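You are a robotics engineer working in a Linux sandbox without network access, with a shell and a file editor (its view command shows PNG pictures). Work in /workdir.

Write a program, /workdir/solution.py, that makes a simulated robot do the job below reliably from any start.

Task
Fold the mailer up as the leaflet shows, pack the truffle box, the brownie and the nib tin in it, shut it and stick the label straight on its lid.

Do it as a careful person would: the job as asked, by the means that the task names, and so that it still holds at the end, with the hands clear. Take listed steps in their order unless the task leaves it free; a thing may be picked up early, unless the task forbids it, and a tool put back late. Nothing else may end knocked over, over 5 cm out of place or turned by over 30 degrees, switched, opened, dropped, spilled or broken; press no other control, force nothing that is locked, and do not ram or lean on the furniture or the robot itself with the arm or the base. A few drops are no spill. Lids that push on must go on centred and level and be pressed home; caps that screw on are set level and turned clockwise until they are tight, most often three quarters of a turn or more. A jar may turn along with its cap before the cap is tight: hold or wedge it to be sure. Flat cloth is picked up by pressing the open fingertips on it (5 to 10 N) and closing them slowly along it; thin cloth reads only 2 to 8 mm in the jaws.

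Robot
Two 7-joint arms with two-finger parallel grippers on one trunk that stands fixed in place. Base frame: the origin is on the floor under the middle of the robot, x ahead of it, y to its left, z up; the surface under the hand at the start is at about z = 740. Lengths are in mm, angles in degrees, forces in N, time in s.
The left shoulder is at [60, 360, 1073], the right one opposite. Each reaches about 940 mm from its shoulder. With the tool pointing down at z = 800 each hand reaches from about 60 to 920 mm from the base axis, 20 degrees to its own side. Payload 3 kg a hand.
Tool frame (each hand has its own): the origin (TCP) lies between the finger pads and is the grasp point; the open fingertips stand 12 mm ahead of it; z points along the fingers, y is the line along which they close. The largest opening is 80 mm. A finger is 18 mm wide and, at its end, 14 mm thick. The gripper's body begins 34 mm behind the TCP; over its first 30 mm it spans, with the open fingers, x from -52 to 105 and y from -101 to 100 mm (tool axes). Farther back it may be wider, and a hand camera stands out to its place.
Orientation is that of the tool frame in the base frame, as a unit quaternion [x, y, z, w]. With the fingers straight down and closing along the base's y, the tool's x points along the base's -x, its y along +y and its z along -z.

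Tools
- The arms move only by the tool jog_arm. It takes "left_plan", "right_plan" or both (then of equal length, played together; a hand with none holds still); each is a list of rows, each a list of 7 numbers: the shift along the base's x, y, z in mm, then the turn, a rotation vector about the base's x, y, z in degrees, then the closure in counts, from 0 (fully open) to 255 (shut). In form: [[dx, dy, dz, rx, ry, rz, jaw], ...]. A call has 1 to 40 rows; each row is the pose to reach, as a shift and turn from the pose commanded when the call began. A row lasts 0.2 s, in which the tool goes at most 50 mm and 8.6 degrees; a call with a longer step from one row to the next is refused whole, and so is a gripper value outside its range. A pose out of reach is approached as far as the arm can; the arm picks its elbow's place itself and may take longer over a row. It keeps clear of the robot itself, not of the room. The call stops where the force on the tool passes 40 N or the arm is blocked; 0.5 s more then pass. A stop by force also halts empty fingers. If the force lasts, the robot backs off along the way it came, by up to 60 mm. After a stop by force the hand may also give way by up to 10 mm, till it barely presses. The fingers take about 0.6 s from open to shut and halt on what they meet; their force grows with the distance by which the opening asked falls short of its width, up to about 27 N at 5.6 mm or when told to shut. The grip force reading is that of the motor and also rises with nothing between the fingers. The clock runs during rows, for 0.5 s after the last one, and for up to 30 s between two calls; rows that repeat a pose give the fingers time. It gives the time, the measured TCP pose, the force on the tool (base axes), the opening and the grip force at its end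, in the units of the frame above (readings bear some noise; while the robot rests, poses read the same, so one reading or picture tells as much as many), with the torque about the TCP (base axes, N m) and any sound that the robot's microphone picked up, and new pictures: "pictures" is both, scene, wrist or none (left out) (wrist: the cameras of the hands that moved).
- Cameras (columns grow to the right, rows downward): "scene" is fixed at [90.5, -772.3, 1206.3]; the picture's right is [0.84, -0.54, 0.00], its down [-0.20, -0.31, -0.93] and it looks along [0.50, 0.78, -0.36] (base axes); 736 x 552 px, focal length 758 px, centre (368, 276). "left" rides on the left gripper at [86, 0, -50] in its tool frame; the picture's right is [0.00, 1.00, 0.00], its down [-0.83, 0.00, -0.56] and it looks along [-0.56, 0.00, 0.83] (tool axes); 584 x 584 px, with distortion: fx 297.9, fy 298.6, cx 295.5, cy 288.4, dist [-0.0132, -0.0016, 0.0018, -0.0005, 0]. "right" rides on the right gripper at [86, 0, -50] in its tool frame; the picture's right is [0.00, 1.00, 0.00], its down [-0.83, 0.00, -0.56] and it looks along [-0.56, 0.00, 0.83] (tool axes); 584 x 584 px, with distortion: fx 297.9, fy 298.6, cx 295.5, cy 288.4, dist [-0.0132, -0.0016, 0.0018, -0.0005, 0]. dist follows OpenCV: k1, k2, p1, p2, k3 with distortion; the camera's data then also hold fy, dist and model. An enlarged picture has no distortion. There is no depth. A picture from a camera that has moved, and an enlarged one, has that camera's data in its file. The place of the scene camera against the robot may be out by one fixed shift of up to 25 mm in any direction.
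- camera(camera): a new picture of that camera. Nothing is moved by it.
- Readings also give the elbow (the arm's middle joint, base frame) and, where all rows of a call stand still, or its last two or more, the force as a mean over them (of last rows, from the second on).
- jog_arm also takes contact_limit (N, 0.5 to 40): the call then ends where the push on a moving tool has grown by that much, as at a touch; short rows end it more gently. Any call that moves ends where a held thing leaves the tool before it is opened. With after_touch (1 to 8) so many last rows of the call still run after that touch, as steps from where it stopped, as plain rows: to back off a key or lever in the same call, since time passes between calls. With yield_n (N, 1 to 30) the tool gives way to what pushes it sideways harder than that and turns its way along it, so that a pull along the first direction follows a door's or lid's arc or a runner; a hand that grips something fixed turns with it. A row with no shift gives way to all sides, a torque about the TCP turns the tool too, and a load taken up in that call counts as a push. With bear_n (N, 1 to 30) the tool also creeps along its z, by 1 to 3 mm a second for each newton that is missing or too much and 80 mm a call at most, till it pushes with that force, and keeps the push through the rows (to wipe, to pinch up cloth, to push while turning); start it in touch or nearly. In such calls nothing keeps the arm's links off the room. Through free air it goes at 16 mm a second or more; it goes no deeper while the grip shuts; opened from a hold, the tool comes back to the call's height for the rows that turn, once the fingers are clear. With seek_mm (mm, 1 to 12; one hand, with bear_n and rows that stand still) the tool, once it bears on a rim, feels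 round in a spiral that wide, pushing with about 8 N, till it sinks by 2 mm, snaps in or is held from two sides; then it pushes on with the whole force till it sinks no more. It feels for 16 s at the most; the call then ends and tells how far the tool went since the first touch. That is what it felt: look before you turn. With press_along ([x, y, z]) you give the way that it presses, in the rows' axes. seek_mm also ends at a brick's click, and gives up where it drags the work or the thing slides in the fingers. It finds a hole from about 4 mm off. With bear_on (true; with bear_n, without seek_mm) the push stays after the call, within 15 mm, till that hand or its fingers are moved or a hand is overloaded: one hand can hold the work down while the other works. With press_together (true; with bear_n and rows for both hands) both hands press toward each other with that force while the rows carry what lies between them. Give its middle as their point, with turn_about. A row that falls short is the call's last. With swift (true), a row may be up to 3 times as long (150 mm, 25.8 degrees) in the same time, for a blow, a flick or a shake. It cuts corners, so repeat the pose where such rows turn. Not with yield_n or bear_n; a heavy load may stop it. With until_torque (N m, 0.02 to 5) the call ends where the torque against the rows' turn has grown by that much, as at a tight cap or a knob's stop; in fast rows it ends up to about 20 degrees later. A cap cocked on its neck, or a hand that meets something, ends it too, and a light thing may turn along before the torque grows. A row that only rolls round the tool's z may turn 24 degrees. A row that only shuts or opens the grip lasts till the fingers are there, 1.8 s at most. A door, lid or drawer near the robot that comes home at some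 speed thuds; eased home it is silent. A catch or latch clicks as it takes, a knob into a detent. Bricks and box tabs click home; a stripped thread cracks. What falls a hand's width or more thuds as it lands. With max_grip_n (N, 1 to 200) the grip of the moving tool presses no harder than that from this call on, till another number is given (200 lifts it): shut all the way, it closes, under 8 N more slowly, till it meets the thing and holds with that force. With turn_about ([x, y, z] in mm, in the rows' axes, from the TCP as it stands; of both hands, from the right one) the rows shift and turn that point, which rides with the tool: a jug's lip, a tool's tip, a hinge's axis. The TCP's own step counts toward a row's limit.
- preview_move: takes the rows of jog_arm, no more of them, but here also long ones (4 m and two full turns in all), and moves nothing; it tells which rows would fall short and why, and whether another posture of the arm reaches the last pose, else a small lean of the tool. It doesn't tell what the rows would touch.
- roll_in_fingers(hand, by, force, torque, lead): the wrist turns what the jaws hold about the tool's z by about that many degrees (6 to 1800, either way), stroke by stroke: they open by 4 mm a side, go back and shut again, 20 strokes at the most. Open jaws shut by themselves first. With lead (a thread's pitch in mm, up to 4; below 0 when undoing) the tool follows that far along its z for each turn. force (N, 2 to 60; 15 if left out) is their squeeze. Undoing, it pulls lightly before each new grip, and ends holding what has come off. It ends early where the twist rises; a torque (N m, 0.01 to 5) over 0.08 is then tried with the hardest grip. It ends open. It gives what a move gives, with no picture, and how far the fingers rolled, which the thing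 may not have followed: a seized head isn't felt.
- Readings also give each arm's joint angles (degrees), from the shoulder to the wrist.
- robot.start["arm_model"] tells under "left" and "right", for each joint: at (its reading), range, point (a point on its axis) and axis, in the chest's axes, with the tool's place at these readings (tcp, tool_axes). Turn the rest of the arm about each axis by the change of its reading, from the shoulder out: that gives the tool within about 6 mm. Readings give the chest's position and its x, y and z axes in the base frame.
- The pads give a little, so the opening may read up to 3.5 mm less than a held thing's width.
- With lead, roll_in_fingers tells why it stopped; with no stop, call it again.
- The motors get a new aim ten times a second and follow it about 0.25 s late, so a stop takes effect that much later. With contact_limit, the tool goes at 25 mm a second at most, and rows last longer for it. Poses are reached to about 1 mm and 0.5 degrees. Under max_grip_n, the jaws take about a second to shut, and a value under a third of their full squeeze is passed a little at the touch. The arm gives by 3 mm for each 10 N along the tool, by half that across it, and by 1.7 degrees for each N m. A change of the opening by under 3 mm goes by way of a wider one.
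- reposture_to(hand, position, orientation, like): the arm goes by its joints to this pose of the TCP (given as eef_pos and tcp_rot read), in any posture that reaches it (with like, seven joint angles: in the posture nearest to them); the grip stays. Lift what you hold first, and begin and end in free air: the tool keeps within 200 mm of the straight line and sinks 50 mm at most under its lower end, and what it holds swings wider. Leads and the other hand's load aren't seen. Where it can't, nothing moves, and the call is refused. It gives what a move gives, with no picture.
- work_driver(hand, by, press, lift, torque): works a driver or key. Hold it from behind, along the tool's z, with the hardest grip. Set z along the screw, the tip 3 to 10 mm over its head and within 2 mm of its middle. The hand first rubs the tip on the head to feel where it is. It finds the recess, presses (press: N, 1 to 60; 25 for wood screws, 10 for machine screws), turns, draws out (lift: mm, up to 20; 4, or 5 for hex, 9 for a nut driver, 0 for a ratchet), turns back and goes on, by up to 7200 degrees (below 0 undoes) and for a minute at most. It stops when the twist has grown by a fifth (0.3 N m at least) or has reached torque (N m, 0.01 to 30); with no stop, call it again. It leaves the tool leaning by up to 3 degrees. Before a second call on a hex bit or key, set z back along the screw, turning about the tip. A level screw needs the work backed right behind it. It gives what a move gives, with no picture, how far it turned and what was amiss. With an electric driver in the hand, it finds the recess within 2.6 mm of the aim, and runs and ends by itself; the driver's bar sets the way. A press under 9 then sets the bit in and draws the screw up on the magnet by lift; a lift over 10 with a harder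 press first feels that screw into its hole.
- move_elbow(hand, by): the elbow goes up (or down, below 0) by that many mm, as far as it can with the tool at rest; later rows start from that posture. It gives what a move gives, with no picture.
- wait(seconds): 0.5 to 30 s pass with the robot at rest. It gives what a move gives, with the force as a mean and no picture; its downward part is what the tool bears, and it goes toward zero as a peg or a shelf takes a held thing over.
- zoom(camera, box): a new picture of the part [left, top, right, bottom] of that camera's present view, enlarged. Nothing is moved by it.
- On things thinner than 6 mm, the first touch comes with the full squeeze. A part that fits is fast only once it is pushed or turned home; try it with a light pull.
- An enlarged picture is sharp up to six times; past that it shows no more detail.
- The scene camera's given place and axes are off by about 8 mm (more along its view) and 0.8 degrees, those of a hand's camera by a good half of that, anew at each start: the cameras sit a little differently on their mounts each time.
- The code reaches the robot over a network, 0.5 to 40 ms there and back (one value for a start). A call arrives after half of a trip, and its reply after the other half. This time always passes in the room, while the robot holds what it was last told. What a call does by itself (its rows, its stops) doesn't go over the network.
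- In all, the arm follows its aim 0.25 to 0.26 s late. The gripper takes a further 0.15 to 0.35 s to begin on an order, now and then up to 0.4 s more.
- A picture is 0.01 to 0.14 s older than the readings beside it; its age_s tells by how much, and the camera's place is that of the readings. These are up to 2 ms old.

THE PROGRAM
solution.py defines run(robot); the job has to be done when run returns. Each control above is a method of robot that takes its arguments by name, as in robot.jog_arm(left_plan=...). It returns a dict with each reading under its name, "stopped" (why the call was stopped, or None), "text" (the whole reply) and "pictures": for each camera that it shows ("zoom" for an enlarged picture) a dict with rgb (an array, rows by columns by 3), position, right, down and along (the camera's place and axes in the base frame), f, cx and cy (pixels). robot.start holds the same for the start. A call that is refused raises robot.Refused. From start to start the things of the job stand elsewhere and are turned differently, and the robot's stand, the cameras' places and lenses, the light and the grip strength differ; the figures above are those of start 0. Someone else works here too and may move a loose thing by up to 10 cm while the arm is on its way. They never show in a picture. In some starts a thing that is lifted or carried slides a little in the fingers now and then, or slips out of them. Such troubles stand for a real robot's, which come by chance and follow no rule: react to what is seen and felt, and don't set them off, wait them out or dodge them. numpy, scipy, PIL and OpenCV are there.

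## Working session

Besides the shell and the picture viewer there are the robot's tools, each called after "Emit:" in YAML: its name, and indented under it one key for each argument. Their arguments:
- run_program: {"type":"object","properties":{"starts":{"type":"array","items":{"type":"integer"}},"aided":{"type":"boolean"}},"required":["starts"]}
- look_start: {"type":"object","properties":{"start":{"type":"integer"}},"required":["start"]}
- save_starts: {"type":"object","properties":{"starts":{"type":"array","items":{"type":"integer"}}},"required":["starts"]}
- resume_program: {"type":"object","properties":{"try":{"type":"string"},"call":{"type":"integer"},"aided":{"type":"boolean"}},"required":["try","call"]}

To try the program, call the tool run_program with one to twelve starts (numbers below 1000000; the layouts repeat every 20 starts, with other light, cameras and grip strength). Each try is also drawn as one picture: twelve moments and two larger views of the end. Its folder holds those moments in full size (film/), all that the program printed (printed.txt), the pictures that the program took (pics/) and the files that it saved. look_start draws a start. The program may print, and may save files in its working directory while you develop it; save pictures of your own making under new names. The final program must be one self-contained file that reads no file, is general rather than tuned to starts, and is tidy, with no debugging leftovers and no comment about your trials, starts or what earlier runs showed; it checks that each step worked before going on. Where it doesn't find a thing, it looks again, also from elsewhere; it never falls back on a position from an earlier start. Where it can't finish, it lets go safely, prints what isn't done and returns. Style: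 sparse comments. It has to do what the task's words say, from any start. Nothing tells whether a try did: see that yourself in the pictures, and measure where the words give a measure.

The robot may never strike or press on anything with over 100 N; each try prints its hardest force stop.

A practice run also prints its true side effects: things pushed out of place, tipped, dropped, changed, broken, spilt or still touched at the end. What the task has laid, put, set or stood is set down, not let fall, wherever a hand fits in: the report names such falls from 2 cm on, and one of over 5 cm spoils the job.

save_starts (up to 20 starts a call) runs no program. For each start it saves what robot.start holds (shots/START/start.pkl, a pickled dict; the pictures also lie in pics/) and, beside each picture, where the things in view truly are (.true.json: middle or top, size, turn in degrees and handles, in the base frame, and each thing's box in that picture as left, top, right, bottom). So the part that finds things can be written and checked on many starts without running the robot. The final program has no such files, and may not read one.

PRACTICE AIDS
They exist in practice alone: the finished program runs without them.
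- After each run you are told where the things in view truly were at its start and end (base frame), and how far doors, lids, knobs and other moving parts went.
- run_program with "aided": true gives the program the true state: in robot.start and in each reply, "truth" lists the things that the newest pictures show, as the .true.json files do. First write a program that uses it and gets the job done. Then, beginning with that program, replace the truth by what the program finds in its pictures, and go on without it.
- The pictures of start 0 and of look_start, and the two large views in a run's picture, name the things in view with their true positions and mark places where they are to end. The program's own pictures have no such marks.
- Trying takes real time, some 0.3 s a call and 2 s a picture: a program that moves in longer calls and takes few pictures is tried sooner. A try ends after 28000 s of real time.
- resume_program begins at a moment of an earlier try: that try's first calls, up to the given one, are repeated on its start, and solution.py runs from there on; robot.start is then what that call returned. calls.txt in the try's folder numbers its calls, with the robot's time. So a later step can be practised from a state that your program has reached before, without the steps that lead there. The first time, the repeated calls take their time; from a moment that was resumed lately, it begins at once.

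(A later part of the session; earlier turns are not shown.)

Emit:
run_program:
  starts: [19,39,59,79,99]
  aided: true

```text
start 19: the program ran to its end; ended at 255 s after 155 calls; force stops 0; side effects: post box front is still touched; picture: runs/040_start19/film.png
truly, at the start (base frame, mm): mailer middle [503.0, 12.0, 741.0], turned -96.0 degrees; truffle box middle [825.0, 437.0, 770.0], turned -135.0 degrees; mailer inside top [507.0, 11.0, 743.0], turned -96.0 degrees; brownie middle [765.0, 377.0, 761.0], turned -132.0 degrees; nib tin middle [706.0, 319.0, 763.0], turned -45.0 degrees; label middle [711.0, -360.0, 815.0], turned -76.0 degrees; mailer right outer wall middle [489.0, -116.0, 741.0], turned to -0.0 degrees (shut 90.0, open 0.0); mailer right wall top middle [485.0, -150.0, 741.0], turned to 0.0 degrees (shut 90.0, open 0.0); mailer right front ear middle [405.0, -98.0, 741.0], turned to -0.0 degrees (shut 90.0, open 0.0); mailer right back ear middle [575.0, -117.0, 741.0], turned to 0.0 degrees (shut 90.0, open 0.0); mailer right inner wall middle [481.0, -183.0, 741.0], turned to 0.0 degrees (shut 90.0, open 0.0); mailer front wall middle [417.0, 21.0, 741.0], turned to 0.0 degrees (shut 90.0, open 0.0); mailer back wall middle [590.0, 2.0, 741.0], turned to -0.0 degrees (shut 90.0, open 0.0); mailer left inner wall middle [524.0, 207.0, 741.0], turned to 0.0 degrees (shut 90.0, open 0.0); mailer left wall top middle [521.0, 174.0, 741.0], turned to 0.0 degrees (shut 90.0, open 0.0); mailer right lid wing middle [663.0, -116.0, 741.0], turned to 0.0 degrees (shut 90.0, open 0.0)
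truly, at the end (base frame, mm): mailer middle [481.0, 10.0, 742.0], turned -90.0 degrees; label middle [711.0, -360.0, 815.0], turned -76.0 degrees; mailer right front ear middle [450.0, -84.0, 771.0], turned to 91.3 degrees (shut 90.0, open 0.0); mailer right back ear middle [517.0, -84.0, 773.0], turned to 90.6 degrees (shut 90.0, open 0.0); mailer right outer wall middle [482.0, -115.0, 756.0], turned to 27.3 degrees (shut 90.0, open 0.0); mailer left inner wall middle [481.0, 101.0, 774.0], turned to 99.3 degrees (shut 90.0, open 0.0); mailer left wall top middle [481.0, 105.0, 803.0], turned to 79.9 degrees (shut 90.0, open 0.0); mailer left outer wall middle [481.0, 109.0, 772.0], turned to 89.6 degrees (shut 90.0, open 0.0); mailer front wall middle [425.0, 10.0, 772.0], turned to 89.9 degrees (shut 90.0, open 0.0); mailer right wall top middle [482.0, -145.0, 771.0], turned to 6.2 degrees (shut 90.0, open 0.0); mailer right inner wall middle [482.0, -167.0, 797.0], turned to 18.3 degrees (shut 90.0, open 0.0); mailer back wall middle [542.0, 10.0, 772.0], turned to 83.1 degrees (shut 90.0, open 0.0); mailer right lid wing middle [542.0, -99.0, 858.0], turned to 0.3 degrees (shut 90.0, open 0.0); mailer lid middle [542.0, 10.0, 857.0], turned to 10.8 degrees (shut 90.0, open 0.0); mailer tuck flap middle [536.0, 10.0, 938.0], turned to -0.2 degrees (shut 90.0, open 0.0); label feeder middle [753.0, -350.0, 777.0], turned -76.0 degrees
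truly, parts that move: mailer right outer wall turns from 90 (shut) to 0 (open) degrees: -0 at the start, -0 to 63.1 on the way, 27.3 at the end; mailer right wall top turns from 90 (shut) to 0 (open) degrees: 0 at the start, 0 to 8.4 on the way, 6.2 at the end; mailer right front ear turns from 90 (shut) to 0 (open) degrees: -0 at the start, -5 to 172 on the way, 91.3 at the end; mailer right back ear turns from 90 (shut) to 0 (open) degrees: 0 at the start, -6.3 to 172 on the way, 90.6 at the end; mailer right inner wall turns from 90 (shut) to 0 (open) degrees: 0 at the start, 0 to 18.3 on the way, 18.3 at the end; mailer front wall turns from 90 (shut) to 0 (open) degrees: 0 at the start, 0 to 137.3 on the way, 89.9 at the end; mailer back wall turns from 90 (shut) to 0 (open) degrees: -0 at the start, -0 to 89.3 on the way, 83.1 at the end; mailer left inner wall turns from 90 (shut) to 0 (open) degrees: 0 at the start, 0 to 119.7 on the way, 99.3 at the end

start 39: the program ran to its end; ended at 298 s after 177 calls; force stops 4, the hardest at 49 N; side effects: post box front is still touched; picture: runs/040_start39/film.png
truly, at the start (base frame, mm): mailer middle [503.0, 12.0, 741.0], turned -96.0 degrees; truffle box middle [825.0, 437.0, 770.0], turned -135.0 degrees; mailer inside top [507.0, 11.0, 743.0], turned -96.0 degrees; brownie middle [765.0, 377.0, 761.0], turned -132.0 degrees; nib tin middle [706.0, 319.0, 763.0], turned -45.0 degrees; label middle [711.0, -360.0, 815.0], turned -76.0 degrees; mailer right back ear middle [575.0, -117.0, 741.0], turned to 0.0 degrees (shut 90.0, open 0.0); mailer right wall top middle [485.0, -150.0, 741.0], turned to 0.0 degrees (shut 90.0, open 0.0); mailer right inner wall middle [481.0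, -183.0, 741.0], turned to 0.0 degrees (shut 90.0, open 0.0); mailer right outer wall middle [489.0, -116.0, 741.0], turned to -0.0 degrees (shut 90.0, open 0.0); mailer right lid wing middle [663.0, -116.0, 741.0], turned to 0.0 degrees (shut 90.0, open 0.0); mailer right front ear middle [405.0, -98.0, 741.0], turned to -0.0 degrees (shut 90.0, open 0.0); mailer back wall middle [590.0, 2.0, 741.0], turned to -0.0 degrees (shut 90.0, open 0.0); mailer left inner wall middle [524.0, 207.0, 741.0], turned to 0.0 degrees (shut 90.0, open 0.0); mailer lid middle [674.0, -7.0, 741.0], turned to -0.0 degrees (shut 90.0, open 0.0); mailer left wall top middle [521.0, 174.0, 741.0], turned to 0.0 degrees (shut 90.0, open 0.0)
truly, at the end (base frame, mm): mailer middle [487.0, 20.0, 742.0], turned -87.0 degrees; mailer inside top [491.0, 20.0, 743.0], turned -87.0 degrees; label middle [711.0, -360.0, 815.0], turned -76.0 degrees; mailer front wall middle [431.0, 17.0, 772.0], turned to 89.5 degrees (shut 90.0, open 0.0); mailer left inner wall middle [483.0, 111.0, 774.0], turned to 99.7 degrees (shut 90.0, open 0.0); mailer left wall top middle [483.0, 115.0, 803.0], turned to 79.5 degrees (shut 90.0, open 0.0); mailer left outer wall middle [483.0, 118.0, 772.0], turned to 89.6 degrees (shut 90.0, open 0.0); mailer left back ear middle [515.0, 117.0, 772.0], turned to 89.5 degrees (shut 90.0, open 0.0); mailer right inner wall middle [494.0, -119.0, 802.0], turned to 78.3 degrees (shut 90.0, open 0.0); mailer right wall top middle [495.0, -133.0, 775.0], turned to 15.0 degrees (shut 90.0, open 0.0); mailer right lid wing middle [545.0, -87.0, 858.0], turned to 0.6 degrees (shut 90.0, open 0.0); mailer back wall middle [545.0, 23.0, 772.0], turned to 87.6 degrees (shut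 90.0, open 0.0); mailer left lid wing middle [534.0, 132.0, 858.0], turned to 1.2 degrees (shut 90.0, open 0.0); mailer lid middle [540.0, 23.0, 857.0], turned to 9.5 degrees (shut 90.0, open 0.0); mailer right outer wall middle [493.0, -105.0, 757.0], turned to 30.3 degrees (shut 90.0, open 0.0); mailer right front ear middle [460.0, -77.0, 771.0], turned to 87.4 degrees (shut 90.0, open 0.0)
truly, parts that move: mailer right back ear turns from 90 (shut) to 0 (open) degrees: 0 at the start, -5.8 to 172 on the way, 91.1 at the end; mailer right wall top turns from 90 (shut) to 0 (open) degrees: 0 at the start, 0 to 32.6 on the way, 15 at the end; mailer right inner wall turns from 90 (shut) to 0 (open) degrees: 0 at the start, 0 to 140.8 on the way, 78.3 at the end; mailer right outer wall turns from 90 (shut) to 0 (open) degrees: -0 at the start, -0 to 62.8 on the way, 30.3 at the end; mailer right lid wing turns from 90 (shut) to 0 (open) degrees: 0 at the start, -1.5 to 9.9 on the way, 0.6 at the end; mailer right front ear turns from 90 (shut) to 0 (open) degrees: -0 at the start, -4.2 to 172 on the way, 87.4 at the end; mailer back wall turns from 90 (shut) to 0 (open) degrees: -0 at the start, -0 to 89.4 on the way, 87.6 at the end; mailer left inner wall turns from 90 (shut) to 0 (open) degrees: 0 at the start, 0 to 120.3 on the way, 99.7 at the end

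start 59: the program ran to its end; ended at 298 s after 179 calls; force stops 0; side effects: post box front is still touched; picture: runs/040_start59/film.png
truly, at the start (base frame, mm): mailer middle [503.0, 12.0, 741.0], turned -96.0 degrees; truffle box middle [825.0, 436.0, 770.0], turned -135.0 degrees; mailer inside top [507.0, 11.0, 743.0], turned -96.0 degrees; brownie middle [765.0, 376.0, 761.0], turned -132.0 degrees; nib tin middle [707.0, 318.0, 763.0], turned -45.0 degrees; label middle [711.0, -360.0, 815.0], turned -76.0 degrees; mailer left inner wall middle [525.0, 207.0, 741.0], turned to 0.0 degrees (shut 90.0, open 0.0); small beech board middle [765.0, 376.0, 746.0], turned -45.0 degrees; mailer left wall top middle [521.0, 174.0, 741.0], turned to 0.0 degrees (shut 90.0, open 0.0); mailer left outer wall middle [517.0, 140.0, 741.0], turned to -0.0 degrees (shut 90.0, open 0.0); mailer right back ear middle [575.0, -117.0, 741.0], turned to 0.0 degrees (shut 90.0, open 0.0); mailer right outer wall middle [489.0, -117.0, 741.0], turned to -0.0 degrees (shut 90.0, open 0.0); mailer right wall top middle [485.0, -150.0, 741.0], turned to 0.0 degrees (shut 90.0, open 0.0); mailer left back ear middle [601.0, 121.0, 741.0], turned to 0.0 degrees (shut 90.0, open 0.0); mailer right inner wall middle [481.0, -183.0, 741.0], turned to 0.0 degrees (shut 90.0, open 0.0); mailer right lid wing middle [663.0, -116.0, 741.0], turned to 0.0 degrees (shut 90.0, open 0.0)
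truly, at the end (base frame, mm): mailer middle [480.0, 8.0, 745.0], turned -90.0 degrees; truffle box middle [825.0, 436.0, 770.0], turned -135.0 degrees; mailer inside top [484.0, 8.0, 747.0], turned -90.0 degrees; brownie middle [765.0, 376.0, 761.0], turned -132.0 degrees; label middle [711.0, -360.0, 815.0], turned -76.0 degrees; mailer left inner wall middle [480.0, 101.0, 774.0], turned to 95.8 degrees (shut 90.0, open 0.0); mailer left wall top middle [479.0, 105.0, 804.0], turned to 83.5 degrees (shut 90.0, open 0.0); mailer left outer wall middle [480.0, 108.0, 773.0], turned to 89.6 degrees (shut 90.0, open 0.0); mailer front wall middle [424.0, 9.0, 774.0], turned to 91.2 degrees (shut 90.0, open 0.0); mailer left back ear middle [515.0, 104.0, 775.0], turned to 89.9 degrees (shut 90.0, open 0.0); mailer right inner wall middle [479.0, -175.0, 792.0], turned to 19.5 degrees (shut 90.0, open 0.0); mailer right lid wing middle [537.0, -98.0, 865.0], turned to 0.3 degrees (shut 90.0, open 0.0); mailer right wall top middle [480.0, -151.0, 769.0], turned to 6.3 degrees (shut 90.0, open 0.0); mailer back wall middle [540.0, 9.0, 777.0], turned to 83.4 degrees (shut 90.0, open 0.0); mailer lid middle [537.0, 11.0, 862.0], turned to 11.4 degrees (shut 90.0, open 0.0); mailer right outer wall middle [480.0, -119.0, 758.0], turned to 17.4 degrees (shut 90.0, open 0.0)
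truly, parts that move: mailer left inner wall turns from 90 (shut) to 0 (open) degrees: 0 at the start, 0 to 118.3 on the way, 95.8 at the end; mailer left wall top turns from 90 (shut) to 0 (open) degrees: 0 at the start, -0.4 to 83.9 on the way, 83.5 at the end; mailer left outer wall turns from 90 (shut) to 0 (open) degrees: -0 at the start, -0.8 to 90.5 on the way, 89.6 at the end; mailer right back ear turns from 90 (shut) to 0 (open) degrees: 0 at the start, -0.9 to 172 on the way, 91.6 at the end; mailer right outer wall turns from 90 (shut) to 0 (open) degrees: -0 at the start, -0 to 62.3 on the way, 17.4 at the end; mailer right wall top turns from 90 (shut) to 0 (open) degrees: 0 at the start, 0 to 8.3 on the way, 6.3 at the end; mailer left back ear turns from 90 (shut) to 0 (open) degrees: 0 at the start, -5.6 to 172 on the way, 89.9 at the end; mailer right inner wall turns from 90 (shut) to 0 (open) degrees: 0 at the start, 0 to 20.6 on the way, 19.5 at the end

start 79: the program ran to its end; ended at 308 s after 178 calls; force stops 5, the hardest at 52 N; side effects: post box front is still touched; picture: runs/040_start79/film.png
truly, at the start (base frame, mm): mailer middle [503.0, 12.0, 741.0], turned -96.0 degrees; truffle box middle [825.0, 437.0, 770.0], turned -135.0 degrees; mailer inside top [507.0, 11.0, 743.0], turned -96.0 degrees; brownie middle [765.0, 377.0, 761.0], turned -132.0 degrees; nib tin middle [706.0, 319.0, 763.0], turned -45.0 degrees; label middle [711.0, -360.0, 815.0], turned -76.0 degrees; mailer right outer wall middle [489.0, -116.0, 741.0], turned to -0.0 degrees (shut 90.0, open 0.0); mailer left inner wall middle [524.0, 207.0, 741.0], turned to 0.0 degrees (shut 90.0, open 0.0); mailer right wall top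 middle [485.0, -150.0, 741.0], turned to 0.0 degrees (shut 90.0, open 0.0); mailer right front ear middle [405.0, -98.0, 741.0], turned to -0.0 degrees (shut 90.0, open 0.0); mailer left wall top middle [521.0, 174.0, 741.0], turned to 0.0 degrees (shut 90.0, open 0.0); mailer right back ear middle [575.0, -117.0, 741.0], turned to 0.0 degrees (shut 90.0, open 0.0); mailer right inner wall middle [481.0, -183.0, 741.0], turned to 0.0 degrees (shut 90.0, open 0.0); mailer front wall middle [417.0, 21.0, 741.0], turned to 0.0 degrees (shut 90.0, open 0.0); mailer back wall middle [590.0, 2.0, 741.0], turned to -0.0 degrees (shut 90.0, open 0.0); mailer left outer wall middle [517.0, 140.0, 741.0], turned to -0.0 degrees (shut 90.0, open 0.0)
truly, at the end (base frame, mm): mailer middle [487.0, 18.0, 742.0], turned -88.0 degrees; truffle box middle [825.0, 437.0, 770.0], turned -135.0 degrees; mailer inside top [491.0, 18.0, 743.0], turned -88.0 degrees; brownie middle [765.0, 377.0, 761.0], turned -132.0 degrees; label middle [711.0, -360.0, 815.0], turned -76.0 degrees; mailer left inner wall middle [483.0, 109.0, 774.0], turned to 93.4 degrees (shut 90.0, open 0.0); mailer front wall middle [430.0, 15.0, 772.0], turned to 89.7 degrees (shut 90.0, open 0.0); mailer left outer wall middle [483.0, 116.0, 773.0], turned to 89.5 degrees (shut 90.0, open 0.0); mailer left wall top middle [483.0, 113.0, 804.0], turned to 85.9 degrees (shut 90.0, open 0.0); mailer right inner wall middle [493.0, -141.0, 792.0], turned to 72.7 degrees (shut 90.0, open 0.0); mailer right lid wing middle [545.0, -90.0, 858.0], turned to 0.6 degrees (shut 90.0, open 0.0); mailer back wall middle [545.0, 20.0, 772.0], turned to 86.5 degrees (shut 90.0, open 0.0); mailer right wall top middle [493.0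, -142.0, 761.0], turned to 8.5 degrees (shut 90.0, open 0.0); mailer lid middle [541.0, 20.0, 857.0], turned to 9.9 degrees (shut 90.0, open 0.0); mailer right front ear middle [459.0, -83.0, 771.0], turned to 79.1 degrees (shut 90.0, open 0.0); mailer right outer wall middle [492.0, -110.0, 751.0], turned to 17.2 degrees (shut 90.0, open 0.0)
truly, parts that move: mailer right outer wall turns from 90 (shut) to 0 (open) degrees: -0 at the start, -0 to 62.3 on the way, 17.2 at the end; mailer left inner wall turns from 90 (shut) to 0 (open) degrees: 0 at the start, 0 to 118.1 on the way, 93.4 at the end; mailer right wall top turns from 90 (shut) to 0 (open) degrees: 0 at the start, 0 to 21.9 on the way, 8.5 at the end; mailer right front ear turns from 90 (shut) to 0 (open) degrees: -0 at the start, -5.7 to 172 on the way, 79.1 at the end; mailer left wall top turns from 90 (shut) to 0 (open) degrees: 0 at the start, -0.3 to 86.8 on the way, 85.9 at the end; mailer right back ear turns from 90 (shut) to 0 (open) degrees: 0 at the start, -0.9 to 172 on the way, 91.8 at the end; mailer right inner wall turns from 90 (shut) to 0 (open) degrees: 0 at the start, 0 to 124 on the way, 72.7 at the end; mailer front wall turns from 90 (shut) to 0 (open) degrees: 0 at the start, 0 to 137.6 on the way, 89.7 at the end

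start 99: the program ran to its end; ended at 416 s after 254 calls; force stops 2, the hardest at 40 N; side effects: post brownie broken; post box left roll is still touched; picture: runs/040_start99/film.png
truly, at the start (base frame, mm): mailer middle [503.0, 12.0, 741.0], turned -96.0 degrees; truffle box middle [825.0, 437.0, 770.0], turned -135.0 degrees; mailer inside top [507.0, 11.0, 743.0], turned -96.0 degrees; brownie middle [765.0, 377.0, 761.0], turned -132.0 degrees; nib tin middle [706.0, 319.0, 763.0], turned -45.0 degrees; label middle [711.0, -360.0, 815.0], turned -76.0 degrees; mailer right back ear middle [575.0, -117.0, 741.0], turned to 0.0 degrees (shut 90.0, open 0.0); mailer right lid wing middle [663.0, -116.0, 741.0], turned to 0.0 degrees (shut 90.0, open 0.0); mailer right outer wall middle [489.0, -116.0, 741.0], turned to -0.0 degrees (shut 90.0, open 0.0); mailer right wall top middle [485.0, -150.0, 741.0], turned to 0.0 degrees (shut 90.0, open 0.0); mailer back wall middle [590.0, 2.0, 741.0], turned to -0.0 degrees (shut 90.0, open 0.0); mailer right inner wall middle [481.0, -183.0, 741.0], turned to 0.0 degrees (shut 90.0, open 0.0); mailer lid middle [674.0, -7.0, 741.0], turned to -0.0 degrees (shut 90.0, open 0.0); mailer tuck flap middle [756.0, -16.0, 741.0], turned to -0.0 degrees (shut 90.0, open 0.0); mailer right front ear middle [405.0, -98.0, 741.0], turned to -0.0 degrees (shut 90.0, open 0.0); label feeder middle [753.0, -350.0, 777.0], turned -76.0 degrees
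truly, at the end (base frame, mm): mailer middle [507.0, 32.0, 741.0], turned -106.0 degrees; truffle box middle [523.0, 75.0, 761.0], turned -106.0 degrees; mailer inside top [511.0, 31.0, 743.0], turned -106.0 degrees; brownie middle [513.0, 37.0, 752.0], turned -105.0 degrees; nib tin middle [498.0, -6.0, 754.0], turned -106.0 degrees; label middle [711.0, -360.0, 815.0], turned -76.0 degrees; mailer left wall top middle [533.0, 122.0, 803.0], turned to 85.0 degrees (shut 90.0, open 0.0); mailer left lid wing middle [527.0, 115.0, 815.0], turned to 94.0 degrees (shut 90.0, open 0.0); mailer tuck flap middle [449.0, 48.0, 875.0], turned to 9.7 degrees (shut 90.0, open 0.0); mailer left outer wall middle [534.0, 126.0, 772.0], turned to 90.4 degrees (shut 90.0, open 0.0); mailer left inner wall middle [532.0, 119.0, 773.0], turned to 94.4 degrees (shut 90.0, open 0.0); mailer lid middle [517.0, 29.0, 833.0], turned to 54.6 degrees (shut 90.0, open 0.0); mailer right lid wing middle [481.0, -50.0, 815.0], turned to 93.3 degrees (shut 90.0, open 0.0); mailer right wall top middle [482.0, -60.0, 803.0], turned to 87.9 degrees (shut 90.0, open 0.0); mailer front wall middle [454.0, 47.0, 772.0], turned to 91.0 degrees (shut 90.0, open 0.0); mailer back wall middle [561.0, 16.0, 772.0], turned to 91.2 degrees (shut 90.0, open 0.0)
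truly, parts that move: mailer right back ear turns from 90 (shut) to 0 (open) degrees: 0 at the start, -5.6 to 172 on the way, 89.5 at the end; mailer right lid wing turns from 90 (shut) to 0 (open) degrees: 0 at the start, -1.5 to 172 on the way, 93.3 at the end; mailer right outer wall turns from 90 (shut) to 0 (open) degrees: -0 at the start, -0 to 90.4 on the way, 89.5 at the end; mailer right wall top turns from 90 (shut) to 0 (open) degrees: 0 at the start, 0 to 88.6 on the way, 87.9 at the end; mailer back wall turns from 90 (shut) to 0 (open) degrees: -0 at the start, -0 to 91.3 on the way, 91.2 at the end; mailer right inner wall turns from 90 (shut) to 0 (open) degrees: 0 at the start, 0 to 110.9 on the way, 91.4 at the end; mailer lid turns from 90 (shut) to 0 (open) degrees: -0 at the start, -1.9 to 87.9 on the way, 54.6 at the end; mailer tuck flap turns from 90 (shut) to 0 (open) degrees: -0 at the start, -0.6 to 27.8 on the way, 9.7 at the end
```

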